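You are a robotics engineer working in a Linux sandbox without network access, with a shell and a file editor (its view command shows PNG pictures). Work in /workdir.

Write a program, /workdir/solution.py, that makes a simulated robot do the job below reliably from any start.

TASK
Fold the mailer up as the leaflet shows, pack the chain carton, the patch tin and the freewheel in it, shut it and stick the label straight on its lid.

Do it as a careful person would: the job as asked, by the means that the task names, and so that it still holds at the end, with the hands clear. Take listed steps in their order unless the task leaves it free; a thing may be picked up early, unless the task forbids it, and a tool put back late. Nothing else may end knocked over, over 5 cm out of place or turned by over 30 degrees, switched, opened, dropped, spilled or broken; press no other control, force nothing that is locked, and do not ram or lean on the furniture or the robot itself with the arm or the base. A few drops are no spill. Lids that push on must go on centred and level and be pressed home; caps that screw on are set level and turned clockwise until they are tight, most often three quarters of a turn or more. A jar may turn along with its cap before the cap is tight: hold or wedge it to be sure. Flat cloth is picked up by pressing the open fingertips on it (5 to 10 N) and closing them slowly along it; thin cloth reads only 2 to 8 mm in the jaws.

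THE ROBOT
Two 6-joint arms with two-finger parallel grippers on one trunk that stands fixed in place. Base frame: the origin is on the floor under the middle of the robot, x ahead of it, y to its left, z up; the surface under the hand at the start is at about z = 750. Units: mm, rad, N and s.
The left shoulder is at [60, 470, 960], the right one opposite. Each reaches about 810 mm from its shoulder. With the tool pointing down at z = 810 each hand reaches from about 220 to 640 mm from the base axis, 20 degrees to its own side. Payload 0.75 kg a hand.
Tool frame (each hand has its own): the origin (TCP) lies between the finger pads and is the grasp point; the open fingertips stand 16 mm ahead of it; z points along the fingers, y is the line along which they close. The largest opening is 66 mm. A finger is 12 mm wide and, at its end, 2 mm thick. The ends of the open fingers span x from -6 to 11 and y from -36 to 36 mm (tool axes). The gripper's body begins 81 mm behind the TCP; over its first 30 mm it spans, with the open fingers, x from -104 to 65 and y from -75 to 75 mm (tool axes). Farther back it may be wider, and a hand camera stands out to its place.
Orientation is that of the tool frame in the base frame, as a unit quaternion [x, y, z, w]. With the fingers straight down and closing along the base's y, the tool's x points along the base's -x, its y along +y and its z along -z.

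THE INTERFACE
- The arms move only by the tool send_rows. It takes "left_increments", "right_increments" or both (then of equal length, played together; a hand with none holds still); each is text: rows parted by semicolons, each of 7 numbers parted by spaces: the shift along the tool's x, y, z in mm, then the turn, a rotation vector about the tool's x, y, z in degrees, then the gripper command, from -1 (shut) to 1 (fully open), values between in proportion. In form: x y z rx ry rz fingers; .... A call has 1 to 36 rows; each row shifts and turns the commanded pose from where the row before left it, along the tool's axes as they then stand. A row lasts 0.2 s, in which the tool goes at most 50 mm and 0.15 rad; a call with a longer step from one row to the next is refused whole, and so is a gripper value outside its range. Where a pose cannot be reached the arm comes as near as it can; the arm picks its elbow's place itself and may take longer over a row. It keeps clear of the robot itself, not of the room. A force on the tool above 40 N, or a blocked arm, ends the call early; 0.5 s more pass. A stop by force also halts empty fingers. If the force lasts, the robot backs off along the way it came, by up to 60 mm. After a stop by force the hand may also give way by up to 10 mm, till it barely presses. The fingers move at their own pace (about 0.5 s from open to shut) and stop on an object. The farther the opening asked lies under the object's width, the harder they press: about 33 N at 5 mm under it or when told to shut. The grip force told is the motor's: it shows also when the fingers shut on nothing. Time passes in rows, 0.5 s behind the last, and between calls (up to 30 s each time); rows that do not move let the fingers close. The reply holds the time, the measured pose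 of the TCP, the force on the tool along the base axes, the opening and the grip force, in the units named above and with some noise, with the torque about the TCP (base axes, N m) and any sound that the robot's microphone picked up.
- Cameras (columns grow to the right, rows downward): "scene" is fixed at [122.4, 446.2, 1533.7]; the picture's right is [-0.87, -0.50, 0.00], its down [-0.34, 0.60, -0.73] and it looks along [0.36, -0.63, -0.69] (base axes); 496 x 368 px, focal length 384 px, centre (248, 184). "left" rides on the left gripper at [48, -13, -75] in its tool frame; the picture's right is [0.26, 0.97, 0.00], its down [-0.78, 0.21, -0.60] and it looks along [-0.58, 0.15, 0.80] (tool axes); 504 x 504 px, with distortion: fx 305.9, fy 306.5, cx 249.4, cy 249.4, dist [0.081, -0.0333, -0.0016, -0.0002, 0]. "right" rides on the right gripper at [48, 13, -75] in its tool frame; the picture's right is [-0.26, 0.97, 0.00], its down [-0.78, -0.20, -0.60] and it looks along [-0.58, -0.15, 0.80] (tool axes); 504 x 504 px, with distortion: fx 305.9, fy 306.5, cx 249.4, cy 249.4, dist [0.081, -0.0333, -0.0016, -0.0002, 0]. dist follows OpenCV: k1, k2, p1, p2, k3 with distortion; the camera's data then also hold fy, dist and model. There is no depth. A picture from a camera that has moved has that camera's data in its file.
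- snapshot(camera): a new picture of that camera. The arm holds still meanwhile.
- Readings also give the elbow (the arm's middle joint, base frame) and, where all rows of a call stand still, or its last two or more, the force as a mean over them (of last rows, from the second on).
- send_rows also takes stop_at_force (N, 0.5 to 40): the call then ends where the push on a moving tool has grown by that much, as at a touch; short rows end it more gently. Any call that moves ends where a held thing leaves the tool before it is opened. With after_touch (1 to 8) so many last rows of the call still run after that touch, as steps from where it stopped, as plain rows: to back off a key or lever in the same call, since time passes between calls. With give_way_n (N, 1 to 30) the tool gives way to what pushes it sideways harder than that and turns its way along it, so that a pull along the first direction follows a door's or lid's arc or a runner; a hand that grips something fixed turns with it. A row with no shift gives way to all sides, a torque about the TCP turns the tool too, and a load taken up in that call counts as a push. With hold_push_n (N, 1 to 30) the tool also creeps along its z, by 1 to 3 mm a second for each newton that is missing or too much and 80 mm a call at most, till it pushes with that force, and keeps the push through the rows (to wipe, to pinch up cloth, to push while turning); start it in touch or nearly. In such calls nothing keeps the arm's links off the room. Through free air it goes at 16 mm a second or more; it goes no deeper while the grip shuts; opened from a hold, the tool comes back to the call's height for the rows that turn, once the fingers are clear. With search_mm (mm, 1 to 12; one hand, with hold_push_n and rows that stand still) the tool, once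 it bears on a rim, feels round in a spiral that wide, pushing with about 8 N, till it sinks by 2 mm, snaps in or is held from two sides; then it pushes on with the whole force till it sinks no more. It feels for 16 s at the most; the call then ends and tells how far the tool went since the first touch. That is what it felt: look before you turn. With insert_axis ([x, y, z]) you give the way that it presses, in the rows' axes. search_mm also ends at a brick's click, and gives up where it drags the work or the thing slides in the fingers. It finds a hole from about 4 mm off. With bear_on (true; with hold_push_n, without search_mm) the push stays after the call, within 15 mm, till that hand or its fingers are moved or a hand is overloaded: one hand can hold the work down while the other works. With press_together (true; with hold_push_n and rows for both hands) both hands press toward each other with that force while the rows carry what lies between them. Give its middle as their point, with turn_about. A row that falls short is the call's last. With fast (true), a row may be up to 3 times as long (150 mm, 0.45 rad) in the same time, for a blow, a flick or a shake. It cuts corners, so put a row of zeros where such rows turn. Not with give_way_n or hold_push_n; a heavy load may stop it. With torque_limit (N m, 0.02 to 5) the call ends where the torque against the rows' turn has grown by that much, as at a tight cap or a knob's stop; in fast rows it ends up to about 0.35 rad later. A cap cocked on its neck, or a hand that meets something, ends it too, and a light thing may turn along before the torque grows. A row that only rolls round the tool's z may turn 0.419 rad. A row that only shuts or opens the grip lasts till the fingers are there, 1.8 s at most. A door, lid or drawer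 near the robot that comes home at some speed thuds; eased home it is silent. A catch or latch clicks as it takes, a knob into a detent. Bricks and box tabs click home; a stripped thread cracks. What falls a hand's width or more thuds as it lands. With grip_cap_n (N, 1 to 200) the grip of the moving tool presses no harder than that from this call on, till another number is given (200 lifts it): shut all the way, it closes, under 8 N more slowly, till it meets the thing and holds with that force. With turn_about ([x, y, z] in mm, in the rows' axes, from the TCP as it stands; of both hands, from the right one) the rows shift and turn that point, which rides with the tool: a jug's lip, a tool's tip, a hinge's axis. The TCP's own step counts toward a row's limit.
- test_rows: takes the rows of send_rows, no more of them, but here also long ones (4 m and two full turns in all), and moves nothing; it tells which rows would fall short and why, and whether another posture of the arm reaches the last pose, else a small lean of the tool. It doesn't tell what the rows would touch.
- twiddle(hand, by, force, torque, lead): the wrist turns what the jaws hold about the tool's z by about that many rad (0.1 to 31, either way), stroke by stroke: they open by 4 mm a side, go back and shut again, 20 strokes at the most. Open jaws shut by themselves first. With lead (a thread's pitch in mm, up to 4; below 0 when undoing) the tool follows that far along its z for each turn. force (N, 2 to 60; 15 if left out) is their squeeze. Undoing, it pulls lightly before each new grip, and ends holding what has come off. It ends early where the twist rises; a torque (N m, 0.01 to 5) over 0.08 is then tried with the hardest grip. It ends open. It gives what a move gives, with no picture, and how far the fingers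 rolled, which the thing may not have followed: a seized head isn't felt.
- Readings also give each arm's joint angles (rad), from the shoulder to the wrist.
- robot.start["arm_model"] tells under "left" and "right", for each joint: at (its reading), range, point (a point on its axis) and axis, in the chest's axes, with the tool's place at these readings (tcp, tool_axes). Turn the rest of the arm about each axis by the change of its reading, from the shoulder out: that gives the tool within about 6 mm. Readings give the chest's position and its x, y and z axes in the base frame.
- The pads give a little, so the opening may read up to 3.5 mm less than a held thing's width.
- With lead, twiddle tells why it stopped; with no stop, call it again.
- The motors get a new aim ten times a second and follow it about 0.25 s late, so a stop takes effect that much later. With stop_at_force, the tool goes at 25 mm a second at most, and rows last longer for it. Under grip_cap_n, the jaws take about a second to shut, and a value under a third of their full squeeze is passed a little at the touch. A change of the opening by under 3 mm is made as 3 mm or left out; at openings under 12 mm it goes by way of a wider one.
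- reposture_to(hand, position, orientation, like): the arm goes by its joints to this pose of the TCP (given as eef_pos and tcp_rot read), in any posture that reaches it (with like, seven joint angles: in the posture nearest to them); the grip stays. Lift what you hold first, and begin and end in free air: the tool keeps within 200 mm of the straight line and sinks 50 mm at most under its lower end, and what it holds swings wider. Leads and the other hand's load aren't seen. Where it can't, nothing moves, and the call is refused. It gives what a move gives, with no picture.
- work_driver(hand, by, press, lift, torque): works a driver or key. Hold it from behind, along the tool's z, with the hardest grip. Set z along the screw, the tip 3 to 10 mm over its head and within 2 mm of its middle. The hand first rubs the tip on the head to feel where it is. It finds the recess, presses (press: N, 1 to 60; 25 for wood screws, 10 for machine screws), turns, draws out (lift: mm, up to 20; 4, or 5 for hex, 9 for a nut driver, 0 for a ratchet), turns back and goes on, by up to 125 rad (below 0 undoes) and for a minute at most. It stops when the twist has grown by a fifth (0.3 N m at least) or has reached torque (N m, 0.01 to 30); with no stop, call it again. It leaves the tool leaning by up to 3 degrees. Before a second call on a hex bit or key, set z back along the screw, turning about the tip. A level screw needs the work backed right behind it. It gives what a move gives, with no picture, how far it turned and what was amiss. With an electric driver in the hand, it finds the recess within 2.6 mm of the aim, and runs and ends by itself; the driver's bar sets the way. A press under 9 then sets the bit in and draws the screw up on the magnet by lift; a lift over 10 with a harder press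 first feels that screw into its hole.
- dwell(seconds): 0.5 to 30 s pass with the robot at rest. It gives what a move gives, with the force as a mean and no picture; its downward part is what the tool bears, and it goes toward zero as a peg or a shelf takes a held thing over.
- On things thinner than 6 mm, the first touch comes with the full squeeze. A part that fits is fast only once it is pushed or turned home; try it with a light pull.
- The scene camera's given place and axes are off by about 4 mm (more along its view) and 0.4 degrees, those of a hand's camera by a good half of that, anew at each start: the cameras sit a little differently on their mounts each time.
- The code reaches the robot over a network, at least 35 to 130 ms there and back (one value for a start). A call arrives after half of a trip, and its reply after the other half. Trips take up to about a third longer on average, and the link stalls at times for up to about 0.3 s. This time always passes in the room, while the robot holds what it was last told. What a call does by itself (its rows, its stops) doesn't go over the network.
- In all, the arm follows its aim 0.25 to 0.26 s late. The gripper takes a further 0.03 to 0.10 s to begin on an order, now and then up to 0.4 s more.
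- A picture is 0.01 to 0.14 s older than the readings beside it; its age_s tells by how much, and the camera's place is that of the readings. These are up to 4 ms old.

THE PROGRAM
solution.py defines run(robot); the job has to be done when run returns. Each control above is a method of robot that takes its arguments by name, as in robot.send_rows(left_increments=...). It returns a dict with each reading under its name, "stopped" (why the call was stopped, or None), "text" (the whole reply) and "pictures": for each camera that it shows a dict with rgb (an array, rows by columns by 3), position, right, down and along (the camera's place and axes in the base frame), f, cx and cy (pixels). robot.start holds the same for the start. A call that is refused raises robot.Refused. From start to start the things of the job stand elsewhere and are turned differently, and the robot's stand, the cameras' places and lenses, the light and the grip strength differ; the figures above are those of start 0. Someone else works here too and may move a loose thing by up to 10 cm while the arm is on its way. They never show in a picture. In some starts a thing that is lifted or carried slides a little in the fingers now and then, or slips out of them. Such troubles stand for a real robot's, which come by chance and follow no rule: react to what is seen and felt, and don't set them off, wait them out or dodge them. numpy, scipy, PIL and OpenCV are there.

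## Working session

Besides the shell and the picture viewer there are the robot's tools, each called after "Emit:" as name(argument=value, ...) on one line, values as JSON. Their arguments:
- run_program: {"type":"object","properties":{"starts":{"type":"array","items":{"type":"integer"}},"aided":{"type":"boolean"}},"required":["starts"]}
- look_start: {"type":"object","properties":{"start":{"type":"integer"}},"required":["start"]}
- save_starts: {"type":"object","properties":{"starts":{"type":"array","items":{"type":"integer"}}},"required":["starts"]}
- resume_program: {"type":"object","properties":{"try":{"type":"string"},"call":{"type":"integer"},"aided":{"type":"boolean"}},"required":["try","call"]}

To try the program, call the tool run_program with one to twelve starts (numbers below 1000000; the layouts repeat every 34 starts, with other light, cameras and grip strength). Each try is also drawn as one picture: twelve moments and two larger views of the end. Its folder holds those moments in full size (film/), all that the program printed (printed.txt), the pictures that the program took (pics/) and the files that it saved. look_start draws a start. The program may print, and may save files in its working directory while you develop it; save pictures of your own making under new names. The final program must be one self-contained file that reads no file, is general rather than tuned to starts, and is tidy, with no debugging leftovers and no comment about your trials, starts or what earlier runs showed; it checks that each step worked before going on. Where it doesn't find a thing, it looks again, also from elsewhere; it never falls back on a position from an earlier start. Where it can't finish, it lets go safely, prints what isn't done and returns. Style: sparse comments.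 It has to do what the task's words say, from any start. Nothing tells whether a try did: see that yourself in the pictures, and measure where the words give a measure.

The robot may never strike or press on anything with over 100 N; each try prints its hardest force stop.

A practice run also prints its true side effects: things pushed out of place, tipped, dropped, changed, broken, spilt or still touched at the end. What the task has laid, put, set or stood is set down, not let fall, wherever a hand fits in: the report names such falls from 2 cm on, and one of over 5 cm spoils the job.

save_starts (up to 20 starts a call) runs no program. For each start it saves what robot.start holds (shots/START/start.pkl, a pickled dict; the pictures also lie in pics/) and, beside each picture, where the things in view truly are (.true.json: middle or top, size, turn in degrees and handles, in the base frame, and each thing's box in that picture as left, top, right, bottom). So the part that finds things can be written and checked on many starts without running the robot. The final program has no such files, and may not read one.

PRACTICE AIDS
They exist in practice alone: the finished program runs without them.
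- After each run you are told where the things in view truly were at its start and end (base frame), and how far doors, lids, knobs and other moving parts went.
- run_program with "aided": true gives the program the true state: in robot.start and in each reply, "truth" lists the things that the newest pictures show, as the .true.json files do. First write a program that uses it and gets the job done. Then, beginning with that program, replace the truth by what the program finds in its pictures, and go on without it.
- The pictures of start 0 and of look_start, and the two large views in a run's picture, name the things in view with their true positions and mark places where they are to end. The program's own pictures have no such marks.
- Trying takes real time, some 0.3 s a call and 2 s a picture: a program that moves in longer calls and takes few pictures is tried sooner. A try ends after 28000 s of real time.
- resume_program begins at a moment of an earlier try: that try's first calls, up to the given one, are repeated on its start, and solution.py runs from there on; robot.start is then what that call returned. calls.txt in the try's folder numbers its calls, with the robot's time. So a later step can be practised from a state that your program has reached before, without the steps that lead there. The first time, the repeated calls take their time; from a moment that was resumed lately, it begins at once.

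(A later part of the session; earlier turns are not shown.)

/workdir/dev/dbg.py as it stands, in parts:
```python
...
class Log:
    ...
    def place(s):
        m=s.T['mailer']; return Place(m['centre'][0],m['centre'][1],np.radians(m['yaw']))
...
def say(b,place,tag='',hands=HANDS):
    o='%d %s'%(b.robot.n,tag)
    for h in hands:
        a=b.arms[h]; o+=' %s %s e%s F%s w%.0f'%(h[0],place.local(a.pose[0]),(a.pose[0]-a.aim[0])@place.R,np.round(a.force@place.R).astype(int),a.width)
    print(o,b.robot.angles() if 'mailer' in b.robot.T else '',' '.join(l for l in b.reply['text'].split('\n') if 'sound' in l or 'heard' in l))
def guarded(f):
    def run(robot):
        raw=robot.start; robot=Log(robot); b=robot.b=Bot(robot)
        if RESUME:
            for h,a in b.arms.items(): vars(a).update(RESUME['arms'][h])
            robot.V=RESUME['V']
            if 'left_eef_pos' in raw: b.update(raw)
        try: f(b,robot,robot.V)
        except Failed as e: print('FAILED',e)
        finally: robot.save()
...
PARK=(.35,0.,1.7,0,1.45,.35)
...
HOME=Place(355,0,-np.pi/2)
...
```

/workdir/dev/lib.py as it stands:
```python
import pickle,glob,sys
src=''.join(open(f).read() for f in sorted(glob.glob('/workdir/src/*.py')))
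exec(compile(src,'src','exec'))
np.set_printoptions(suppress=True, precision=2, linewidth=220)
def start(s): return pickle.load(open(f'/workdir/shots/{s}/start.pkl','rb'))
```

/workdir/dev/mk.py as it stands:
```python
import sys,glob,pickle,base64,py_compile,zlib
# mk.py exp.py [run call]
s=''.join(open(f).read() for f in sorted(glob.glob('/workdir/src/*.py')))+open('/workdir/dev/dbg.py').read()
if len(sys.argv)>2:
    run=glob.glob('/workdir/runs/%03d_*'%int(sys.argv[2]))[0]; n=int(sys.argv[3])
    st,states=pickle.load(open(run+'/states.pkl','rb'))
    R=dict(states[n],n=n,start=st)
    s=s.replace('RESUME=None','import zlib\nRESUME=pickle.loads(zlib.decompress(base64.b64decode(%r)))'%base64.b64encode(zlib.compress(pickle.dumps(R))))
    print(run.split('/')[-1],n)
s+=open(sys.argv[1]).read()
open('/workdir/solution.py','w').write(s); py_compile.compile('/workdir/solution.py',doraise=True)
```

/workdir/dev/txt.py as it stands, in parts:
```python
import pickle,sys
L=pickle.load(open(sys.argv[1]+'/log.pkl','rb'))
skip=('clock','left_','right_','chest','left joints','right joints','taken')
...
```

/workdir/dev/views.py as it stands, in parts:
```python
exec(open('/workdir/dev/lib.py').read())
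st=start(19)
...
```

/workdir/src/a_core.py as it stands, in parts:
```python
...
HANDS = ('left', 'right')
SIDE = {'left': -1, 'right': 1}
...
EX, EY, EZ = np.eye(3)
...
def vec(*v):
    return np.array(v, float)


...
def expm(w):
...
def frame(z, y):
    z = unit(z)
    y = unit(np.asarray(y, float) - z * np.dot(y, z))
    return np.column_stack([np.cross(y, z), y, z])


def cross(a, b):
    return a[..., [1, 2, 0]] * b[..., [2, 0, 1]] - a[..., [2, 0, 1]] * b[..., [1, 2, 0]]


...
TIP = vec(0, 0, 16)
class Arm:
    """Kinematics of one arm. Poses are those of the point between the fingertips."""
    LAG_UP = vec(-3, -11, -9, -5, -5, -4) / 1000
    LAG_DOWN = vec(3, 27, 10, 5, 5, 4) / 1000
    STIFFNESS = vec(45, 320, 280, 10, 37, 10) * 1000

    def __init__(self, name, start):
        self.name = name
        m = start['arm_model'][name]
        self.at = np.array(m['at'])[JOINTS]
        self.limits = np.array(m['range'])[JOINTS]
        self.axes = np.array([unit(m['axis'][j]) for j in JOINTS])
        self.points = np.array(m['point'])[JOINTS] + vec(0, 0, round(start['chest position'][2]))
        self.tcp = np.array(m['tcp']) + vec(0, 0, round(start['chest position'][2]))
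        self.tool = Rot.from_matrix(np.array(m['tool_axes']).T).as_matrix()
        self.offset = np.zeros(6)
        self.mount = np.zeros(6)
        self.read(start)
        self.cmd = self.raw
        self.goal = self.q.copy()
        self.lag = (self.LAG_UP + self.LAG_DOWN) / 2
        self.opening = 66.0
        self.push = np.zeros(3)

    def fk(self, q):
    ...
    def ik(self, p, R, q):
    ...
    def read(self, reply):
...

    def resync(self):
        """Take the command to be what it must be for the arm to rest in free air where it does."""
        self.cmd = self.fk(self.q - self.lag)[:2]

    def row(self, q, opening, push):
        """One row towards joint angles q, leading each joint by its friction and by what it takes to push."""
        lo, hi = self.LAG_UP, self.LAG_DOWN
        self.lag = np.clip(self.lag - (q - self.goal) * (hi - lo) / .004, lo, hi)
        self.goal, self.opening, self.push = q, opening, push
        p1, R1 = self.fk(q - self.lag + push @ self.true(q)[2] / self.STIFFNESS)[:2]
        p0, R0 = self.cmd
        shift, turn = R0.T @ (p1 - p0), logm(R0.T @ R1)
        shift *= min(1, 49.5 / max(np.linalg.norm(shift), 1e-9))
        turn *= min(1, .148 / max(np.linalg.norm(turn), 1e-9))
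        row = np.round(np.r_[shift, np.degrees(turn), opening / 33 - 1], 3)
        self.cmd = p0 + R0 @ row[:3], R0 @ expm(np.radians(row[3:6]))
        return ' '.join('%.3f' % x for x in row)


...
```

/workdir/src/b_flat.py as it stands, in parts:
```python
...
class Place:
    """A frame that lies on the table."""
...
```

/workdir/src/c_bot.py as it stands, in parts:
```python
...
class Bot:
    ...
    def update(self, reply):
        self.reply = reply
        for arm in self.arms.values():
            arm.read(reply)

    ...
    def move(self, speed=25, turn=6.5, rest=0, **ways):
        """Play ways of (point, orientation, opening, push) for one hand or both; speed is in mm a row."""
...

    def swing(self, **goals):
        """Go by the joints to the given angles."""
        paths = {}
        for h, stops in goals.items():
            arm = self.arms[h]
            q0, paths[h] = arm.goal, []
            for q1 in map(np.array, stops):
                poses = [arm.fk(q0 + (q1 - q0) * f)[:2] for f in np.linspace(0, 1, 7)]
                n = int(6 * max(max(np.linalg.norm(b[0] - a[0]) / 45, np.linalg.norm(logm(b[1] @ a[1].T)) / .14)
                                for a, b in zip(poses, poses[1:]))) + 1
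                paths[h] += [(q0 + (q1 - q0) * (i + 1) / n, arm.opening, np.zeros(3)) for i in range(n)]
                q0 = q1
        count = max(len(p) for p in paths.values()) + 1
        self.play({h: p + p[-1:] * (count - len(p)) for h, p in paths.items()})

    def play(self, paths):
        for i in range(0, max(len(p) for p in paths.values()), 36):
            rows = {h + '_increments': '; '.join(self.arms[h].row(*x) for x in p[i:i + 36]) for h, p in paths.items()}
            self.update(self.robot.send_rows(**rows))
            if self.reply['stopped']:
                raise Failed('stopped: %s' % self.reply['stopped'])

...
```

Emit:
run_program(starts=[30], aided=true)

```text
start 30: the program ran to its end; ended at 99 s after 43 calls; force stops 0; side effects: spares box is still touched; picture: runs/013_start30/film.png
truly, at the start (base frame, mm): mailer middle [360.0, -77.0, 751.0], turned -104.0 degrees; chain carton middle [411.0, 224.0, 759.0], turned 28.0 degrees; mailer inside top [364.0, -78.0, 753.0], turned -104.0 degrees; patch tin middle [269.0, 327.0, 758.0], turned -152.0 degrees; freewheel middle [287.0, 192.0, 758.0], turned 59.0 degrees; label middle [482.0, -358.0, 825.0], turned -78.0 degrees; mailer right outer wall middle [331.0, -198.0, 751.0], turned to -0.0 degrees (shut 90.0, open 0.0); mailer front wall middle [275.0, -56.0, 751.0], turned to 0.0 degrees (shut 90.0, open 0.0); mailer right front ear middle [249.0, -168.0, 751.0], turned to -0.0 degrees (shut 90.0, open 0.0); mailer right wall top middle [323.0, -232.0, 751.0], turned to 0.0 degrees (shut 90.0, open 0.0); mailer back wall middle [446.0, -98.0, 751.0], turned to -0.0 degrees (shut 90.0, open 0.0); mailer right back ear middle [417.0, -209.0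, 751.0], turned to 0.0 degrees (shut 90.0, open 0.0); mailer right inner wall middle [314.0, -266.0, 751.0], turned to 0.0 degrees (shut 90.0, open 0.0); mailer left outer wall middle [389.0, 45.0, 751.0], turned to -0.0 degrees (shut 90.0, open 0.0); mailer left inner wall middle [406.0, 112.0, 751.0], turned to 0.0 degrees (shut 90.0, open 0.0); mailer left front ear middle [303.0, 55.0, 751.0], turned to -0.0 degrees (shut 90.0, open 0.0)
truly, at the end (base frame, mm): mailer middle [363.0, -75.0, 751.0], turned -104.0 degrees; chain carton middle [411.0, 224.0, 759.0], turned 28.0 degrees; mailer inside top [367.0, -76.0, 753.0], turned -104.0 degrees; patch tin middle [269.0, 327.0, 758.0], turned -152.0 degrees; freewheel middle [287.0, 192.0, 758.0], turned 59.0 degrees; label middle [482.0, -358.0, 825.0], turned -78.0 degrees; mailer left outer wall middle [394.0, 46.0, 752.0], turned to 0.1 degrees (shut 90.0, open 0.0); mailer front wall middle [278.0, -53.0, 752.0], turned to 0.1 degrees (shut 90.0, open 0.0); mailer back wall middle [449.0, -96.0, 751.0], turned to 0.0 degrees (shut 90.0, open 0.0); mailer right inner wall middle [316.0, -262.0, 759.0], turned to 15.8 degrees (shut 90.0, open 0.0); mailer left front ear middle [307.0, 58.0, 752.0], turned to 0.0 degrees (shut 90.0, open 0.0); mailer right wall top middle [324.0, -230.0, 752.0], turned to -1.5 degrees (shut 90.0, open 0.0); mailer left back ear middle [475.0, 16.0, 752.0], turned to 0.0 degrees (shut 90.0, open 0.0); mailer left wall top middle [402.0, 80.0, 752.0], turned to -0.0 degrees (shut 90.0, open 0.0); mailer right outer wall middle [333.0, -196.0, 752.0], turned to 0.1 degrees (shut 90.0, open 0.0); mailer left inner wall middle [411.0, 114.0, 752.0], turned to -0.0 degrees (shut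 90.0, open 0.0)
truly, parts that move: mailer right outer wall turns from 90 (shut) to 0 (open) degrees: -0 at the start, -0 to 1.3 on the way, 0.1 at the end; mailer front wall turns from 90 (shut) to 0 (open) degrees: 0 at the start, 0 to 0.1 on the way, 0.1 at the end; mailer right front ear turns from 90 (shut) to 0 (open) degrees: -0 at the start, -0 to -0 on the way, -0 at the end; mailer right wall top turns from 90 (shut) to 0 (open) degrees: 0 at the start, -1.5 to 14 on the way, -1.5 at the end; mailer back wall turns from 90 (shut) to 0 (open) degrees: -0 at the start, -0 to -0 on the way, 0 at the end; mailer right back ear turns from 90 (shut) to 0 (open) degrees: 0 at the start, 0 to 0 on the way, 0 at the end; mailer right inner wall turns from 90 (shut) to 0 (open) degrees: 0 at the start, 0 to 35.6 on the way, 15.8 at the end; mailer left outer wall turns from 90 (shut) to 0 (open) degrees: -0 at the start, -0 to 0.1 on the way, 0.1 at the end
no fit
cal 9 [356.1 -77.2] -103.38461059894983 true [360. -77.] -104.0 [0.6 1.6 2.  0.7 0.8 1.3 0.8 1.6 1.3]
calibrated at call 23
16
27  l [-39.4  -0.7  58.9] e[ 0.6 -0.7 -1.1] F[ -9 -11   2] w20 r [236.2  -1.2  60.9] e[-1.8 -1.2  0.9] F[1 2 5] w0 [360 -77 751 y-104 t0]  
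28  l [-39.7  -2.3   8.5] e[ 0.3 -2.3 -1.5] F[ 0 -1  2] w20 r [235.6  -1.8  12.5] e[-2.4 -1.8  2.5] F[0 1 3] w0 [360 -77 751 y-104 t0]  
29 down l [-38.7  -0.5   6.9] e[ 1.3 -0.5  3.9] F[ 5  2 17] w20 r [235.1  -1.9   0.9] e[-2.9 -1.9  0.9] F[1 3 3] w0 [361 -78 751 y-104 t0]  
30 push r [225.2  -0.1   0.5] e[-1.8 -0.1  0.5] F[14 -3  6] w0 [362 -77 751 y-104 t0]  
31 up r [222.5  -0.5  13.3] e[-1.5 -0.5  1.8] F[13  0 -4] w0 [363 -75 751 y-104 t0] RIW6 RWT6 
32 up r [218.6  -0.5  25.6] e[-2.4 -0.5  3.1] F[12  0 -2] w0 [363 -75 751 y-104 t0] RIW12 RWT11 
33 up r [212.3  -0.4  37.2] e[-3.8 -0.4  4.2] F[10 -2 -1] w0 [363 -75 751 y-104 t0] RIW21 RWT14 
34 up r [201.   -0.5  51.5] e[-4.7 -0.5  4.8] F[ 4  1 -5] w0 [363 -75 751 y-104 t0] RIW36 RWT14 
35 up r [187.4  -0.8  61.5] e[-4.6 -0.8  4.3] F[ 1  0 -6] w0 [363 -75 751 y-104 t0] RIW16 
36 up r [174.   -1.9  64.5] e[-2.1 -1.9  0.7] F[ 5 -5  1] w0 [363 -75 751 y-104 t0] RIW16 
37 up r [159.1  -1.1  66. ] e[ 0.1 -1.   0. ] F[ 6 -5  0] w0 [363 -75 751 y-104 t0] RIW16 
39 off r [162.3   1.2  94.8] e[-2.7  1.2  4.8] F[-2  0 -6] w0 [363 -75 751 y-104 t0] RIW16 
40 wait r [161.7   2.5  96.6] e[-3.3  2.5  6.6] F[-2  1 -6] w0 [363 -75 751 y-104 t0] RIW16 
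41 wait r [161.1   3.1  97.9] e[-3.9  3.1  7.9] F[-3  2 -4] w0 [363 -75 751 y-104 t0] RIW16 
42 wait r [161.1   3.6  98.8] e[-3.9  3.6  8.8] F[-2  2 -4] w0 [363 -75 751 y-104 t0] RIW16
```

```bash
cd /workdir && cat > dev/e8.py <<'E'
@guarded
def run(b,robot,V):
    rng=np.random.default_rng(1)
    b.swing(left=[PARK],right=[PARK])
    cur={h:vec(350,-SIDE[h]*170,850) for h in HANDS}; Rs={h:frame(vec(.1,.3*SIDE[h],-1),EX*-SIDE[h]) for h in HANDS}; R0=dict(Rs)
    for i in range(70):
        big=rng.choice([3,10,30,100]); ways={}
        for h in HANDS:
            s=-SIDE[h]; p=cur[h]+rng.normal(size=3)*big
            cur[h]=vec(np.clip(p[0],280,450),s*np.clip(p[1]*s,110,250),np.clip(p[2],790,900))
            if big>20: Rs[h]=expm(rng.uniform(-1,1,3)*[.25,.25,.5])@R0[h]
            ways[h]=[(cur[h],Rs[h])]
        try: b.move(speed=rng.choice([3,8,20,40]) if big<50 else rng.choice([15,40]),rest=rng.choice([0,0,1,3]),**ways)
        except Failed as e: print(e)
        if rng.random()<.25:
            for k in range(2): b.update(robot.dwell(seconds=float(rng.choice([.5,2,8]))))
E
python3 dev/mk.py dev/e8.py
```

```text
(no output)
```

Emit:
run_program(starts=[30,3], aided=true)

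```text
start 30: the program ran to its end; ended at 318 s after 121 calls; force stops 0; side effects: none; picture: runs/014_start30/film.png
truly, at the start (base frame, mm): mailer middle [360.0, -77.0, 751.0], turned -104.0 degrees; chain carton middle [411.0, 224.0, 759.0], turned 28.0 degrees; mailer inside top [364.0, -78.0, 753.0], turned -104.0 degrees; patch tin middle [269.0, 327.0, 758.0], turned -152.0 degrees; freewheel middle [287.0, 192.0, 758.0], turned 59.0 degrees; label middle [482.0, -358.0, 825.0], turned -78.0 degrees; mailer right outer wall middle [331.0, -198.0, 751.0], turned to -0.0 degrees (shut 90.0, open 0.0); mailer front wall middle [275.0, -56.0, 751.0], turned to 0.0 degrees (shut 90.0, open 0.0); mailer right front ear middle [249.0, -168.0, 751.0], turned to -0.0 degrees (shut 90.0, open 0.0); mailer right wall top middle [323.0, -232.0, 751.0], turned to 0.0 degrees (shut 90.0, open 0.0); mailer back wall middle [446.0, -98.0, 751.0], turned to -0.0 degrees (shut 90.0, open 0.0); mailer right back ear middle [417.0, -209.0, 751.0], turned to 0.0 degrees (shut 90.0, open 0.0); mailer right inner wall middle [314.0, -266.0, 751.0], turned to 0.0 degrees (shut 90.0, open 0.0); mailer left outer wall middle [389.0, 45.0, 751.0], turned to -0.0 degrees (shut 90.0, open 0.0); mailer left inner wall middle [406.0, 112.0, 751.0], turned to 0.0 degrees (shut 90.0, open 0.0); mailer left front ear middle [303.0, 55.0, 751.0], turned to -0.0 degrees (shut 90.0, open 0.0)
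truly, at the end (base frame, mm): mailer middle [360.0, -77.0, 751.0], turned -104.0 degrees; chain carton middle [411.0, 224.0, 759.0], turned 28.0 degrees; mailer inside top [364.0, -78.0, 753.0], turned -104.0 degrees; patch tin middle [269.0, 327.0, 758.0], turned -152.0 degrees; freewheel middle [287.0, 192.0, 758.0], turned 59.0 degrees; label middle [482.0, -358.0, 825.0], turned -78.0 degrees; mailer right back ear middle [417.0, -209.0, 751.0], turned to 0.0 degrees (shut 90.0, open 0.0); mailer back wall middle [446.0, -98.0, 751.0], turned to -0.0 degrees (shut 90.0, open 0.0); mailer right lid wing middle [505.0, -220.0, 751.0], turned to 0.0 degrees (shut 90.0, open 0.0); mailer lid middle [530.0, -118.0, 751.0], turned to -0.0 degrees (shut 90.0, open 0.0); mailer tuck flap middle [610.0, -137.0, 751.0], turned to -0.0 degrees (shut 90.0, open 0.0); mailer left back ear middle [471.0, 15.0, 751.0], turned to 0.0 degrees (shut 90.0, open 0.0); mailer left lid wing middle [555.0, -16.0, 751.0], turned to 0.0 degrees (shut 90.0, open 0.0); label feeder middle [522.0, -349.0, 787.0], turned -78.0 degrees; mailer front wall middle [275.0, -56.0, 751.0], turned to 0.0 degrees (shut 90.0, open 0.0); mailer left inner wall middle [406.0, 112.0, 751.0], turned to 0.0 degrees (shut 90.0, open 0.0)
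truly, parts that move: mailer right outer wall turns from 90 (shut) to 0 (open) degrees: -0 at the start, -0 to -0 on the way, -0 at the end; mailer front wall turns from 90 (shut) to 0 (open) degrees: 0 at the start, 0 to 0 on the way, 0 at the end; mailer right front ear turns from 90 (shut) to 0 (open) degrees: -0 at the start, -0 to -0 on the way, -0 at the end; mailer right wall top turns from 90 (shut) to 0 (open) degrees: 0 at the start, 0 to 0 on the way, 0 at the end; mailer back wall turns from 90 (shut) to 0 (open) degrees: -0 at the start, -0 to -0 on the way, -0 at the end; mailer right back ear turns from 90 (shut) to 0 (open) degrees: 0 at the start, 0 to 0 on the way, 0 at the end; mailer right inner wall turns from 90 (shut) to 0 (open) degrees: 0 at the start, 0 to 0 on the way, 0 at the end; mailer left outer wall turns from 90 (shut) to 0 (open) degrees: -0 at the start, -0 to -0 on the way, -0 at the end

start 3: the program ran to its end; ended at 321 s after 121 calls; force stops 0; side effects: none; picture: runs/014_start3/film.png
truly, at the start (base frame, mm): mailer middle [313.0, -152.0, 751.0], turned -100.0 degrees; chain carton middle [395.0, 330.0, 759.0], turned 9.0 degrees; mailer inside top [317.0, -153.0, 753.0], turned -100.0 degrees; patch tin middle [409.0, 183.0, 758.0], turned 2.0 degrees; freewheel middle [481.0, 107.0, 758.0], turned -78.0 degrees; label middle [481.0, -437.0, 825.0], turned -127.0 degrees; mailer left inner wall middle [348.0, 39.0, 751.0], turned to 0.0 degrees (shut 90.0, open 0.0); mailer left wall top middle [342.0, 5.0, 751.0], turned to 0.0 degrees (shut 90.0, open 0.0); mailer left front ear middle [249.0, -24.0, 751.0], turned to -0.0 degrees (shut 90.0, open 0.0); mailer front wall middle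 [227.0, -136.0, 751.0], turned to 0.0 degrees (shut 90.0, open 0.0); mailer left outer wall middle [336.0, -29.0, 751.0], turned to -0.0 degrees (shut 90.0, open 0.0); mailer back wall middle [400.0, -168.0, 751.0], turned to -0.0 degrees (shut 90.0, open 0.0); mailer right outer wall middle [291.0, -275.0, 751.0], turned to -0.0 degrees (shut 90.0, open 0.0); mailer right front ear middle [207.0, -250.0, 751.0], turned to -0.0 degrees (shut 90.0, open 0.0); mailer right back ear middle [378.0, -281.0, 751.0], turned to 0.0 degrees (shut 90.0, open 0.0); mailer left back ear middle [419.0, -55.0, 751.0], turned to 0.0 degrees (shut 90.0, open 0.0)
truly, at the end (base frame, mm): mailer middle [313.0, -152.0, 751.0], turned -100.0 degrees; chain carton middle [395.0, 330.0, 759.0], turned 9.0 degrees; mailer inside top [317.0, -153.0, 753.0], turned -100.0 degrees; patch tin middle [409.0, 183.0, 758.0], turned 2.0 degrees; freewheel middle [481.0, 107.0, 758.0], turned -78.0 degrees; label middle [481.0, -437.0, 825.0], turned -127.0 degrees; mailer lid middle [485.0, -184.0, 751.0], turned to -0.0 degrees (shut 90.0, open 0.0); mailer back wall middle [400.0, -168.0, 751.0], turned to -0.0 degrees (shut 90.0, open 0.0); mailer left lid wing middle [504.0, -80.0, 751.0], turned to 0.0 degrees (shut 90.0, open 0.0); mailer left back ear middle [419.0, -55.0, 751.0], turned to 0.0 degrees (shut 90.0, open 0.0); mailer tuck flap middle [566.0, -199.0, 751.0], turned to -0.0 degrees (shut 90.0, open 0.0); mailer right lid wing middle [466.0, -287.0, 751.0], turned to 0.0 degrees (shut 90.0, open 0.0); mailer right back ear middle [378.0, -281.0, 751.0], turned to 0.0 degrees (shut 90.0, open 0.0); mailer left outer wall middle [336.0, -29.0, 751.0], turned to -0.0 degrees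 (shut 90.0, open 0.0); mailer left wall top middle [342.0, 5.0, 751.0], turned to 0.0 degrees (shut 90.0, open 0.0); mailer right outer wall middle [291.0, -275.0, 751.0], turned to -0.0 degrees (shut 90.0, open 0.0)
truly, parts that move: mailer left inner wall turns from 90 (shut) to 0 (open) degrees: 0 at the start, 0 to 0 on the way, 0 at the end; mailer left wall top turns from 90 (shut) to 0 (open) degrees: 0 at the start, 0 to 0 on the way, 0 at the end; mailer left front ear turns from 90 (shut) to 0 (open) degrees: -0 at the start, -0 to -0 on the way, -0 at the end; mailer front wall turns from 90 (shut) to 0 (open) degrees: 0 at the start, 0 to 0 on the way, 0 at the end; mailer left outer wall turns from 90 (shut) to 0 (open) degrees: -0 at the start, -0 to -0 on the way, -0 at the end; mailer back wall turns from 90 (shut) to 0 (open) degrees: -0 at the start, -0 to -0 on the way, -0 at the end; mailer right outer wall turns from 90 (shut) to 0 (open) degrees: -0 at the start, -0 to -0 on the way, -0 at the end; mailer right front ear turns from 90 (shut) to 0 (open) degrees: -0 at the start, -0 to -0 on the way, -0 at the end
```

```bash
cd /workdir && cat > dev/replay.py <<'E'
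exec(open('/workdir/dev/lib.py').read())
def replay(run):
    log=pickle.load(open(run+'/log.pkl','rb')); st=log[0][3]
    arms={h:Arm(h,st) for h in HANDS}; out={h:[] for h in HANDS}; qc={h:arms[h].q.copy() for h in HANDS}; t0=0
    for i,n,k,r in log[1:]:
        if 'left_eef_pos' not in r: continue
        for h,a in arms.items():
            path=[]
            for row in k.get(h+'_increments','').split(';'):
                if row.strip():
                    x=np.array(row.split(),float); p,R=a.cmd; a.cmd=p+R@x[:3],R@expm(np.radians(x[3:6]))
                    qc[h],_=a.ik(a.cmd[0]+a.cmd[1]@TIP,a.cmd[1],qc[h]); path.append(qc[h])
            a.read(r)
            p,R,Jp,Jr=a.fk(a.q)
            out[h].append(dict(i=i,n=n,q=a.q.copy(),qc=qc[h],path=np.array(path),dt=r['clock']-t0,F=a.force,T=np.array(r[h+'_wrist_torque']),Jp=Jp,Jr=Jr,p=p,R=R,stopped=r['stopped']))
        t0=r['clock']
    return out
if __name__=='__main__':
    prev=None
    for o in replay(sys.argv[1])[sys.argv[2]][:int(sys.argv[3])]:
        t1=(o['F']@o['Jp']/1000+o['T']@o['Jr']); t2=t1-(np.cross(o['R'][:,2]*.2,o['F']))@o['Jr']
        P=o['path']; v=(P[-1]-P[max(0,len(P)-4)])*1000 if len(P) else ''
        print(o['i'],len(P),'%.1f'%o['dt'],((o['q']-o['qc'])*1000).round(),((o['q']-prev)*1000).round() if prev is not None else '',t2[:3])
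        prev=o['q']
E
python3 dev/replay.py runs/014_start30 right 60
```

```text
1 7 2.0 [-1. 17. -7. 12.  5. -4.]  [ 0.37  1.64 -1.06]
2 14 3.4 [ -2. -16.  10.  -0.   5.  10.] [  371.   260.   279.   245.  -794. -1358.] [ 0.18 -1.11  1.1 ]
3 3 1.1 [-5. 21. -7.  7.  8. -2.] [  7.  -8.  34.  12. -22.  -5.] [-0.14  2.19 -1.  ]
4 0 2.6 [-4. 19. -3.  7.  6. -2.] [ 1. -2.  3. -0. -2.  0.] [-0.04  1.74 -0.84]
5 0 2.5 [-4. 18. -3.  7.  7. -2.] [ 0. -1.  0.  0.  0. -0.] [-0.24  1.61 -0.37]
6 6 1.8 [  2. -16.  -8.  -5.   1.   7.] [ 83.  79.  33. -11. 167. 105.] [-0.02 -1.13 -0.64]
7 1 0.8 [  5. -17.  -7.   1.   9.   3.] [-10.  12.   3.  10. -15. -23.] [ 0.62 -1.11 -1.18]
8 6 1.8 [-3. 17. -8. -8.  8.  7.] [ 105. -287.  125.  127. -295. -347.] [-0.05  2.09 -0.65]
9 0 1.0 [-2. 16. -5. -2.  4.  0.] [ 1. -2.  2.  7. -4. -7.] [-0.26  1.74 -0.76]
10 0 1.2 [-2. 15. -5. -2.  4.  0.] [ 0. -0.  1.  0. -0.  0.] [ 0.06  2.17 -0.51]
11 7 2.0 [ 0. 15.  6.  5. -2. -2.] [-192. -107.  -40. -228.  501.   56.] [0.27 1.68 1.11]
12 0 1.0 [-1. 15.  6.  6. -2. -2.] [-1. -1. -0.  1. -0. -0.] [0.2  1.58 0.7 ]
13 0 2.6 [-1. 14.  4.  5. -2. -2.] [-1. -1. -1. -0.  0. -0.] [0.19 1.37 0.66]
14 1 1.1 [  0. -17.  -5.   1.   5.   1.] [-26.  49.  19.  14. -48. -37.] [ 0.05 -1.01 -0.87]
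15 5 1.6 [ -8.   9.  -7.  18.   9. -15.] [  70. -276.  300.  -37. -434.  447.] [-0.14  1.62 -0.62]
16 12 3.0 [  3. -14.   6.   4.  -0.  -3.] [ -37.  187. -250. -103.  308.  262.] [ 0.12 -0.96  0.84]
17 0 8.6 [  2. -12.   2.   4.   1.  -3.] [-0.  2. -4. -0.  1.  0.] [ 0.3  -0.72  0.45]
18 0 1.0 [  2. -12.   2.   4.   1.  -2.] [ 0. -0.  0.  0.  0.  1.] [-0.2  -0.81  0.23]
19 3 1.2 [  4. -16.   9.  -0.  -2.   4.] [-17.  17. -17.  11.  -0. -24.] [ 0.39 -1.32  1.04]
20 7 1.9 [-3. 12. -6.  3.  5.  5.] [  48. -116.  126.    5.  -62. -349.] [-0.28  1.66 -1.25]
21 3 1.3 [  2. -18.  10.   5.  -4.  -2.] [ -13.   92. -115.   33.  188. -227.] [ 0.3  -0.79  1.27]
22 8 2.2 [ -0. -14.  14.   7.  -7. -12.] [-302.  520. -564.   96.  140.   80.] [-0.16 -1.25  1.24]
23 4 1.3 [ -1. -17.  -2.   4.   9.   5.] [  17.   -5.  309.  284. -564. -286.] [-0.01 -1.01 -0.96]
24 0 1.1 [ -1. -15.  -2.   4.   9.   5.] [ 0.  2.  0.  0.  0. -0.] [-0.21 -1.29 -0.57]
25 0 2.5 [ -0. -15.  -0.   4.   9.   5.] [ 0.  0.  2.  0. -0.  0.] [-0.22 -1.17 -0.43]
26 3 1.2 [ -3. -15.  13.   5.  -6.   2.] [ 136.  122. -351.  -57.  426.   64.] [-0.06 -1.12  1.18]
27 12 3.0 [-4. 26. -7.  2.  6.  5.] [ 34. -27. 118.  37. -91. -19.] [-0.42  2.   -1.  ]
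28 11 2.8 [ 1. 22. -2.  5. -3. -6.] [ -48. -184.   74. -100.   86.  136.] [ 0.06  2.13 -0.74]
29 0 2.5 [ 1. 21. -1.  4. -2. -4.] [ 0. -1.  1. -2.  1.  2.] [-0.02  1.74 -0.84]
30 0 8.6 [ 2. 16.  2.  3. -1. -4.] [ 1. -5.  3. -1.  0. -0.] [0.16 1.89 0.11]
31 1 0.8 [ 3. 19. -2.  1.  2.  2.] [-0. -0. -0.  0.  0. -0.] [ 0.13  1.43 -0.22]
32 9 2.3 [-4. 21.  2. -2.  5.  3.] [ 112.  -80.   35.  117.  147. -319.] [-0.4   2.21  1.09]
33 0 1.1 [-4. 20.  1. -2.  5.  3.] [ 0. -0. -0.  0. -0. -0.] [-0.29  2.25  0.8 ]
34 0 2.5 [-4. 19.  0. -2.  4.  3.] [ 0. -1. -1.  0. -0.  0.] [-0.29  1.74  0.7 ]
35 2 1.0 [ -2. -16.  -6.  -1.   6.   1.] [  8.  29.  17.  14. -54. -21.] [-0.26 -1.01 -0.68]
36 1 0.7 [-3. 23. -9.  2.  5. -4.] [ 0. -0.  0.  2.  0. -0.] [-0.08  1.79 -1.05]
37 0 1.1 [-3. 22. -8.  2.  5. -4.] [-0. -1.  1.  0. -0.  0.] [ 0.36  1.92 -0.67]
38 0 2.5 [-4. 21. -7.  4.  6. -4.] [-0. -1.  1.  2.  1. -0.] [-0.09  1.72 -0.51]
39 2 1.0 [ 2. 18. -5.  7. -4. -0.] [-14. -36.  25.  -7.  12.  -7.] [-0.05  2.04 -0.74]
40 9 2.4 [ -5. -14.   3.   2.   1.  -2.] [ 439.  149.  156. -908. -476. 1440.] [-0.22 -1.04  1.14]
41 2 0.9 [ -1.  25. -12.  -5.  10.   8.] [ 2. -4. -0.  0. 11. -0.] [ 0.27  2.03 -0.17]
42 0 8.6 [ -0.  21. -10.  -5.  11.   8.] [ 1. -4.  2.  0.  1. -0.] [-0.17  1.53 -0.34]
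43 0 1.0 [ -0.  21. -10.  -6.  11.   8.] [ 0. -0.  0. -0.  0.  0.] [0.11 1.84 0.09]
44 6 1.8 [ 4. 20.  7. -6.  2.  7.] [-23.  -7. -23.  30.  16. -53.] [0.1  1.97 1.18]
45 4 1.4 [ 2. 21. -8. -3.  7.  3.] [ -2.  -2.  13.  -7. -10.   7.] [ 0.08  1.95 -0.94]
46 0 2.5 [ 2. 20. -6. -5.  7.  3.] [ 0. -1.  2. -2. -0. -0.] [-0.13  1.49 -0.91]
47 0 2.5 [ 2. 19. -5. -5.  7.  3.] [ 0. -1.  1.  0.  0. -0.] [-0.19  1.58 -0.49]
48 6 1.8 [  6.  17. -10.  -8.  -2.   3.] [-275.  -72.  116.  560.  108. -199.] [ 0.04  1.79 -1.04]
49 0 2.6 [ 4. 15. -7. -6.  1.  3.] [-2. -2.  3.  2.  2. -0.] [ 0.2   2.07 -0.47]
50 0 1.0 [ 4. 14. -6. -6. -0.  3.] [-0. -1.  1. -0. -1.  0.] [-0.06  1.8  -0.47]
51 12 3.0 [ 3. 11. -8. -6.  1.  8.] [ -119.  -239.   351.   791.  -409. -1720.] [ 0.27  1.12 -1.23]
52 0 1.1 [ 2. 10. -7. -5.  1.  6.] [-1. -1.  1.  1.  0. -2.] [ 0.32  1.14 -0.8 ]
53 0 2.5 [ 1.  9. -5. -5.  1.  6.] [-1. -2.  2. -0.  0. -0.] [ 0.09  1.01 -0.84]
54 6 1.8 [  1. -19.   7.  -8.   5.  14.] [  24.   67.  -12.  151.  -31. -136.] [-0.05 -1.07  0.99]
55 10 2.6 [ -2. -15.   6. -18.   2.  16.] [ 193.   17. -219. -529.   33.  684.] [-0.18 -1.17  1.11]
56 4 1.4 [  0.  14.   9. -23.  -2.  23.] [  2. -18.  -1. -30.   7.  33.] [-0.13  1.62  1.04]
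57 1 0.7 [ 4. 16.  3. -3. -5.  1.] [ -5. -12.  -0.   2.   9.  -5.] [ 0.45  1.61 -0.13]
58 7 2.0 [  4. -17.  12.   2.  -8.  -4.] [-149.  180. -337. -224.  585.  625.] [ 0.32 -1.39  1.19]
59 1 0.8 [  4.  23. -11.   1.   8.   3.] [-29. -37.  48.  13.   1. -35.] [ 0.33  1.8  -0.83]
60 16 3.9 [  3. -17.  12.   2.  -8.   9.] [ -17.   90. -282.  -88.  301. -229.] [ 0.11 -1.34  1.03]
```

```bash
cd /workdir && cat > tmp/a.py <<'E'
exec(open('/workdir/dev/replay.py').read().split("if __name__")[0])
for run in ('runs/014_start30','runs/014_start3'):
  D=replay(run)
  for h in HANDS:
    O=D[h]; print(run,h)
    for j in range(6):
        rows={1:[],-1:[]}
        for a,o in zip(O,O[1:]):
            P=o['path']
            if not len(P): continue
            P=np.vstack([a['qc'],P])[:,j]; d=np.diff(P); s=np.sign(o['q'][j]-a['q'][j])
            if abs(o['q'][j]-a['q'][j])<.012 or (d[-4:]*s<-1e-4).any(): continue
            q=o['q']; w=o['p']-o['R'][:,2]*200
            reach=np.hypot(w[0]-60,abs(w[1])-470)/1000; el=.306*np.sin(q[1]+.197)
            hand=np.hypot(*o['R'][:2,2])
            rows[s].append((reach,el,hand,abs(d[d!=0][-1]) if (d!=0).any() else 0,(q[j]-o['qc'][j])*1000))
        txt=''
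        for s in (1,-1):
            A=np.array(rows[s]); y=A[:,-1]
            f={1:A[:,0]-.45,2:A[:,0]-A[:,1]-.27}.get(j,A[:,2]-.3)
            X=np.c_[np.ones(len(y)),f,np.minimum(A[:,3],.1)]; c=np.linalg.lstsq(X,y,rcond=None)[0]
            txt+='  s%+d n%d mean %5.1f sd %.1f c %s res %.1f'%(s,len(y),y.mean(),y.std(),c.round(1),(y-X@c).std())
        print(j,txt)
E
python3 tmp/a.py
```

```text
runs/014_start30 left
0   s+1 n22 mean  -3.2 sd 2.0 c [ -2.6  -3.1 -37.9] res 2.0  s-1 n23 mean   1.7 sd 1.7 c [ 1.  -3.1 66.2] res 1.5
1   s+1 n21 mean -10.7 sd 2.8 c [ -8.7  31.8 -47.2] res 2.1  s-1 n28 mean  24.1 sd 5.2 c [ 29.   77.  -15.3] res 1.9
2   s+1 n35 mean -10.4 sd 2.7 c [-10.5 -16.3 -15.1] res 2.6  s-1 n20 mean   7.6 sd 4.4 c [ 5.  -9.2 50.8] res 4.0
3   s+1 n21 mean   1.6 sd 6.3 c [  1.9   8.4 -21.1] res 6.2  s-1 n21 mean   8.2 sd 6.4 c [ 5.4 26.6 95.1] res 4.4
4   s+1 n24 mean  -0.9 sd 4.1 c [  1.4  -1.  -52. ] res 3.6  s-1 n28 mean   8.6 sd 3.9 c [ 6.  -5.5 84.5] res 3.5
5   s+1 n29 mean  -9.1 sd 7.5 c [ -6.4 -32.6 -82.3] res 5.8  s-1 n25 mean  -1.1 sd 8.2 c [ -0.2 -34.5  34.4] res 7.3
runs/014_start30 right
0   s+1 n26 mean  -2.0 sd 2.8 c [ -0.5  -3.2 -58.3] res 2.5  s-1 n23 mean   3.8 sd 2.5 c [ 3.2  9.9 24.3] res 2.1
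1   s+1 n30 mean -16.4 sd 2.2 c [-14.4  19.2  -0.8] res 1.6  s-1 n24 mean  16.3 sd 5.0 c [25.4 72.6 34.9] res 1.5
2   s+1 n28 mean  -6.9 sd 2.7 c [ -5.5  14.5 -29.5] res 2.6  s-1 n24 mean   9.2 sd 2.8 c [ 7.6 -0.7 43.5] res 2.4
3   s+1 n24 mean  -1.5 sd 7.9 c [ -0.3 -12.1 -11.9] res 7.7  s-1 n24 mean   0.8 sd 8.8 c [ -2.2 -28.5  83.5] res 7.9
4   s+1 n26 mean  -2.0 sd 3.7 c [ -0.1   1.5 -44.6] res 3.3  s-1 n25 mean   7.3 sd 3.7 c [ 5.7 -4.1 55.9] res 3.3
5   s+1 n25 mean  -1.5 sd 9.5 c [   5.8   12.8 -129.8] res 8.4  s-1 n30 mean   5.6 sd 5.0 c [  7.   10.2 -36.5] res 4.8
runs/014_start3 left
0   s+1 n23 mean  -5.2 sd 1.9 c [-5.   1.2 -6.9] res 1.8  s-1 n23 mean   1.6 sd 2.3 c [ 0.5 -0.1 87.9] res 2.1
1   s+1 n21 mean -12.6 sd 3.4 c [-10.2  41.4 -53.4] res 2.5  s-1 n27 mean  22.3 sd 5.6 c [ 27.8  81.2 -20.2] res 2.2
2   s+1 n35 mean  -7.8 sd 3.7 c [ -8.4 -19.3  -1.4] res 3.7  s-1 n20 mean   9.6 sd 5.4 c [  4.8 -20.1  94. ] res 4.1
3   s+1 n24 mean  13.8 sd 24.4 c [ 3.6 92.5 80.9] res 22.3  s-1 n23 mean  12.9 sd 4.9 c [10.5  3.7 63. ] res 4.4
4   s+1 n25 mean  -2.1 sd 5.0 c [  1.5   3.4 -84.6] res 3.7  s-1 n26 mean   7.5 sd 4.2 c [ 6.  -3.6 48.4] res 4.1
5   s+1 n31 mean  -8.6 sd 6.0 c [ -7.8 -12.8 -23.8] res 5.8  s-1 n24 mean -10.2 sd 23.8 c [   3.4  -71.7 -156.4] res 21.7
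runs/014_start3 right
0   s+1 n25 mean  -1.8 sd 2.7 c [ -0.3  -4.5 -56.4] res 2.3  s-1 n21 mean   4.7 sd 2.2 c [ 3.3  6.4 54.8] res 1.8
1   s+1 n31 mean -13.7 sd 3.1 c [-10.7  21.6 -24.3] res 2.8  s-1 n26 mean  16.4 sd 5.5 c [25.4 73.9 40.1] res 2.5
2   s+1 n28 mean  -7.6 sd 3.4 c [ -6.9 -26.3 -63.3] res 2.8  s-1 n24 mean   7.7 sd 2.3 c [ 6.9  9.1 29. ] res 2.0
3   s+1 n25 mean  -3.6 sd 5.5 c [ -4.4 -15.8  55. ] res 4.9  s-1 n24 mean  -1.3 sd 7.0 c [ -2.6 -19.5  37.1] res 6.6
4   s+1 n27 mean  -0.7 sd 3.1 c [  1.2   8.8 -44.4] res 2.4  s-1 n24 mean  10.3 sd 4.4 c [ 8.1 -0.2 60.8] res 3.9
5   s+1 n25 mean  -1.3 sd 7.9 c [  0.4  17.4 -36.7] res 7.5  s-1 n28 mean   5.7 sd 5.2 c [ 4.9 15.   5.8] res 4.8
```

```bash
cd /workdir && python3 - <<'E'
s=open('src/a_core.py').read()
s=s.replace('''    LAG_UP = vec(-3, -11, -9, -5, -5, -4) / 1000
    LAG_DOWN = vec(3, 27, 10, 5, 5, 4) / 1000
''','')
s=s.replace("self.lag = (self.LAG_UP + self.LAG_DOWN) / 2","self.lag = sum(self.friction(self.q)) / 2")
a=s.index("    def resync(self):"); b=s.index("    def row(self")
s=s[:a]+'''    def friction(self, q):
        """How far the joints rest off their command after turning up and after turning down."""
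        p, R = self.fk(q)[:2]
        reach = np.linalg.norm((p - 200 * R[:, 2] - self.points[1])[:2]) - 450
        return vec(-2.5, -11 + .028 * reach, -8, -2, 0, -3) / 1000, vec(2.5, 27 + .075 * reach, 7.5, 2, 7, 3) / 1000

    def trim(self, gain):
        """Put a miss in free air down to the command, so that the next row makes up for it."""
        p0, R0 = self.fk(self.goal)[:2]
        p1, R1 = self.fk(self.goal + gain * (self.q - self.goal))[:2]
        self.cmd = self.cmd[0] + p1 - p0, R1 @ R0.T @ self.cmd[1]

'''+s[b:]
s=s.replace("lo, hi = self.LAG_UP, self.LAG_DOWN","lo, hi = self.friction(q)")
open('src/a_core.py','w').write(s)
s=open('src/c_bot.py').read()
s=s.replace('''    def swing(self''','''    def go(self, speed=40, turn=7.5, **ways):
        """A move that ends in free air."""
        self.move(speed, turn, 1, **ways)
        for h in ways:
            self.arms[h].trim(.7)

    def swing(self''')
open('src/c_bot.py','w').write(s)
E
cat > dev/e9.py <<'E'
@guarded
def run(b,robot,V):
    pl=Place(*V['pl'])
    R=frame(-EZ,EX*-1)
    for F,w,sp in ((3,0,10),(12,0,10),(20,0,10),(12,0,3),(12,66,10)):
        p=robot.place()((0,10,3))
        b.go(right=[(p+40*EZ,R,w,0*EZ)])
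        b.move(right=[(p,),(None,None,None,-F*EZ)],speed=10); say(b,HOME,'press %d'%F,['right'])
        for d in (vec(0,60,0),vec(0,0,0)):
            b.move(right=[(p+d,)],speed=sp,rest=1); say(b,HOME,'drag',['right'])
        b.move(right=[(None,None,None,0*EZ),(p+30*EZ,)],speed=20)
E
python3 dev/mk.py dev/e9.py 13 23
```

```text
013_start30 23
```

Emit:
resume_program(try="013_start30", call=23, aided=true)

```text
start 30: the program ran to its end; ended at 78 s after 13 calls; force stops 1, the hardest at 40 N; side effects: spares box is still touched; picture: runs/015_start30/film.png
truly, at the start (base frame, mm): mailer middle [360.0, -77.0, 751.0], turned -104.0 degrees; chain carton middle [411.0, 224.0, 759.0], turned 28.0 degrees; mailer inside top [364.0, -78.0, 753.0], turned -104.0 degrees; patch tin middle [269.0, 327.0, 758.0], turned -152.0 degrees; freewheel middle [287.0, 192.0, 758.0], turned 59.0 degrees; label middle [482.0, -358.0, 825.0], turned -78.0 degrees; mailer right outer wall middle [331.0, -198.0, 751.0], turned to -0.0 degrees (shut 90.0, open 0.0); mailer front wall middle [275.0, -56.0, 751.0], turned to 0.0 degrees (shut 90.0, open 0.0); mailer right front ear middle [249.0, -168.0, 751.0], turned to -0.0 degrees (shut 90.0, open 0.0); mailer right wall top middle [323.0, -232.0, 751.0], turned to 0.0 degrees (shut 90.0, open 0.0); mailer back wall middle [446.0, -98.0, 751.0], turned to -0.0 degrees (shut 90.0, open 0.0); mailer right back ear middle [417.0, -209.0, 751.0], turned to 0.0 degrees (shut 90.0, open 0.0); mailer right inner wall middle [314.0, -266.0, 751.0], turned to 0.0 degrees (shut 90.0, open 0.0); mailer left outer wall middle [389.0, 45.0, 751.0], turned to -0.0 degrees (shut 90.0, open 0.0); mailer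 left inner wall middle [406.0, 112.0, 751.0], turned to 0.0 degrees (shut 90.0, open 0.0); mailer left front ear middle [303.0, 55.0, 751.0], turned to -0.0 degrees (shut 90.0, open 0.0)
truly, at the end (base frame, mm): mailer middle [362.0, -63.0, 751.0], turned -101.0 degrees; chain carton middle [414.0, 239.0, 759.0], turned 18.0 degrees; mailer inside top [366.0, -64.0, 753.0], turned -101.0 degrees; patch tin middle [269.0, 327.0, 758.0], turned -152.0 degrees; freewheel middle [287.0, 192.0, 758.0], turned 59.0 degrees; mailer back wall middle [448.0, -80.0, 751.0], turned to 0.0 degrees (shut 90.0, open 0.0); mailer front wall middle [276.0, -46.0, 752.0], turned to 0.2 degrees (shut 90.0, open 0.0); mailer right outer wall middle [338.0, -186.0, 752.0], turned to 0.1 degrees (shut 90.0, open 0.0); mailer left outer wall middle [386.0, 60.0, 752.0], turned to 0.0 degrees (shut 90.0, open 0.0); mailer left back ear middle [469.0, 33.0, 752.0], turned to 0.2 degrees (shut 90.0, open 0.0); mailer right front ear middle [255.0, -159.0, 752.0], turned to 0.0 degrees (shut 90.0, open 0.0); mailer left front ear middle [299.0, 66.0, 752.0], turned to 0.0 degrees (shut 90.0, open 0.0); mailer right wall top middle [331.0, -220.0, 752.0], turned to 0.0 degrees (shut 90.0, open 0.0); mailer left wall top middle [392.0, 94.0, 752.0], turned to 0.1 degrees (shut 90.0, open 0.0); mailer lid middle [533.0, -96.0, 752.0], turned to 0.0 degrees (shut 90.0, open 0.0); mailer right inner wall middle [325.0, -254.0, 752.0], turned to 0.0 degrees (shut 90.0, open 0.0)
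truly, parts that move: mailer right outer wall turns from 90 (shut) to 0 (open) degrees: -0 at the start, -0 to 0.1 on the way, 0.1 at the end; mailer front wall turns from 90 (shut) to 0 (open) degrees: 0 at the start, 0 to 0.2 on the way, 0.2 at the end; mailer right front ear turns from 90 (shut) to 0 (open) degrees: -0 at the start, -0 to -0 on the way, 0 at the end; mailer right wall top turns from 90 (shut) to 0 (open) degrees: 0 at the start, 0 to 0 on the way, 0 at the end; mailer back wall turns from 90 (shut) to 0 (open) degrees: -0 at the start, -0 to -0 on the way, 0 at the end; mailer right back ear turns from 90 (shut) to 0 (open) degrees: 0 at the start, 0 to 0.3 on the way, 0.2 at the end; mailer right inner wall turns from 90 (shut) to 0 (open) degrees: 0 at the start, 0 to 0 on the way, 0 at the end; mailer left outer wall turns from 90 (shut) to 0 (open) degrees: -0 at the start, -0 to 0.1 on the way, 0 at the end
25 press 3 r [80.1 14.2  3.4] e[ 0.7 -0.5  0.4] F[ 6 -4  8] w0 [360 -77 751 y-104 t0]  
26 drag r [22.  16.4  3.4] e[2.6 1.7 0.4] F[12 -8  4] w0 [363 -54 751 y-105 t0]  
27 drag r [79.3 12.5  3.6] e[-0.2 -2.2  0.6] F[-10   8  -3] w0 [361 -75 751 y-103 t0]  
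30 press 12 r [78.3 15.9  3.2] e[1.  0.1 0.2] F[-5  4 18] w0 [361 -75 751 y-103 t0]  
31 drag r [25.1 20.6  3.1] e[7.8 4.8 0.1] F[16 -7 16] w0 [367 -30 751 y-103 t0]  
32 drag r [75.  11.   3.4] e[-2.2 -4.8  0.4] F[-10   6   4] w0 [358 -74 751 y-101 t0]  
35 press 20 r [78.6 11.4  3.1] e[ 1.7 -2.4  0.1] F[-6  6 26] w0 [359 -75 751 y-101 t0]  
FAILED stopped: stopped in row 3 (right hand): the force on the tool passed its limit at 40 N (the readings are from after the stop); the commanded pose is now the measured one
```

```bash
cd /workdir && cat > tmp/a.py <<'E'
exec(open('/workdir/dev/lib.py').read())
for run,h in (('runs/015_start30','right'),('runs/013_start30','left'),('runs/013_start30','right')):
    log=pickle.load(open(run+'/log.pkl','rb')); st,S=pickle.load(open(run+'/states.pkl','rb'))
    a=Arm(h,st); print(run,h)
    for i,n,k,r in log[1:]:
        if n!='send_rows' or i<24 or (run[5:8]=='013' and not 27<i<34): continue
        s=S[i]['arms'][h]; a.read(r); qc,_=a.ik(s['cmd'][0]+s['cmd'][1]@TIP,s['cmd'][1],a.q)
        p,R,Jp,Jr=a.fk(a.q); F=a.force; T=np.array(r[h+'_wrist_torque'])
        print(i,((a.q-qc)*1000).round(),F@Jp/1000+T@Jr,F,T)
E
python3 tmp/a.py
```

```text
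runs/015_start30 right
24 [-3. -9.  4. -2.  2.  2.] [ 0.09  1.04  3.43 -0.08  2.01 -0.  ] [-7.2 -8.7  0.8] [ 0.16 -0.18 -0.01]
25 [ -2. -17.  -6.  -3.   6.   0.] [-0.25 -2.97  0.23 -0.07  1.13  0.01] [-3.8 -5.5  8.1] [ 0.13 -0.13 -0.02]
26 [ -7. -15.   6.  -4.   4.  -5.] [-0.32  0.27  3.4  -0.26  2.72 -0.08] [ -7.8 -12.4   4.2] [ 0.14 -0.14  0.07]
27 [ 4. 20. -0.  4.  0.  4.] [ 0.12 -0.69 -3.71  0.2  -2.26  0.04] [ 7.8 10.3 -2.9] [-0.2   0.23 -0.02]
28 [ 1. 30.  8.  2.  1.  0.] [ 0.1   2.2   1.23  0.09 -0.07  0.07] [-0.7 -0.3 -4.6] [ 0.19 -0.1  -0.08]
29 [-1. 28.  9. -0.  1. -2.] [ 0.09  2.32  1.23  0.01 -0.12 -0.01] [-0.4 -0.2 -4.9] [ 0.18 -0.11  0.  ]
30 [  0. -32. -13.  -3.   3.   4.] [ 0.03 -9.85 -6.59  0.17 -1.06  0.  ] [ 4.1  5.2 17.7] [-0.25  0.16  0.01]
31 [-15. -31.   1. -11.  12.  -0.] [-1.74 -5.42  1.07 -0.64  3.24 -0.02] [ -7.1 -15.5  15.5] [ 0.04 -0.11  0.02]
32 [ 11.   7. -11.   3.   3.   6.] [ 0.69 -3.81 -5.02  0.35 -2.17  0.01] [ 6.2 10.2  3.5] [-0.16  0.1   0.  ]
33 [ 3. 39. -3. -1. 10.  1.] [ 0.09  2.87  1.64 -0.02 -0.01 -0.01] [-0.7 -0.6 -5.8] [ 0.16 -0.11  0.  ]
34 [ 0. 31. -4. -3.  4.  4.] [-0.01  0.05 -3.1   0.12 -2.25  0.  ] [ 7.6  9.6 -3.3] [-0.1   0.17  0.01]
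35 [ -1. -50.  -8.   1.  -3.  -3.] [ -0.43 -14.4   -9.46   0.06  -1.46  -0.01] [ 6.2  6.4 26.2] [-0.35  0.16  0.03]
36 [ -56. -175.  253.   -7. -121.  -50.] [ 0.42 -3.1  -4.66  0.17 -2.2  -0.02] [ 6.9 10.2  2. ] [-0.23  0.1   0.03]
runs/013_start30 left
28 [ -2.  -7. -11.  -3.  14.   1.] [ 0.46 -1.16 -0.52  0.16  0.16 -0.01] [-0.6 -0.3  2.3] [ 0.14  0.09 -0.07]
29 [  5. -37. -18.  32.   0.   7.] [  1.2  -10.85  -6.94   1.78  -1.12   0.28] [ 1.1 -5.9 17.3] [0.08 0.48 0.07]
30 [  4. -38. -19.  20.   2.   3.] [  0.33 -11.65  -6.67   1.39  -0.9    0.17] [ 0.5 -2.1 19.5] [0.06 0.25 0.07]
31 [  2. -39. -17.  20.   3.   2.] [ -0.26 -12.04  -6.5    1.2   -0.66   0.15] [ 0.6 -0.2 20.8] [0.16 0.28 0.02]
32 [  1. -39. -17.  20.   3.   2.] [  0.01 -11.41  -6.23   1.24  -0.59   0.15] [ 0.5 -0.8 19.7] [ 0.17  0.35 -0.01]
33 [  1. -39. -16.  20.   3.   0.] [  0.35 -11.31  -5.98   1.25  -0.41   0.13] [-0.4 -0.4 19.8] [ 0.18  0.33 -0.02]
runs/013_start30 right
28 [  1. -19.  -8.   0.  15.   9.] [-0.16 -1.05 -1.05  0.11  0.05 -0.03] [ 1.5 -0.1  3.1] [0.15 0.15 0.1 ]
29 [  5. -14.  -5.  26.   7. -13.] [-0.59 -0.94 -1.03  0.02 -0.2  -0.06] [ 2.3 -1.5  2.6] [0.14 0.17 0.14]
30 [-14. -11.  12.   9.   1. -13.] [-2.05  0.65  4.42 -0.89 -0.25 -0.14] [ -6.3 -13.3   5.7] [0.   0.23 0.24]
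31 [-14.  21.  17.  11. -10. -11.] [-2.78  2.8   4.4  -0.87 -1.03  0.03] [ -2.9 -12.8  -4.5] [-0.21 -0.01 -0.06]
32 [ -9.  15.  17.   7. -11.  -8.] [-2.56  1.92  3.8  -0.87 -0.66  0.01] [ -2.9 -11.9  -2.3] [-0.19 -0.11 -0.07]
33 [-10.  14.  12.  11.  -1.  -8.] [-1.62  1.67  3.83 -0.83  0.14 -0.02] [-4.4 -9.5 -1.4] [-0.11 -0.05 -0.01]
```

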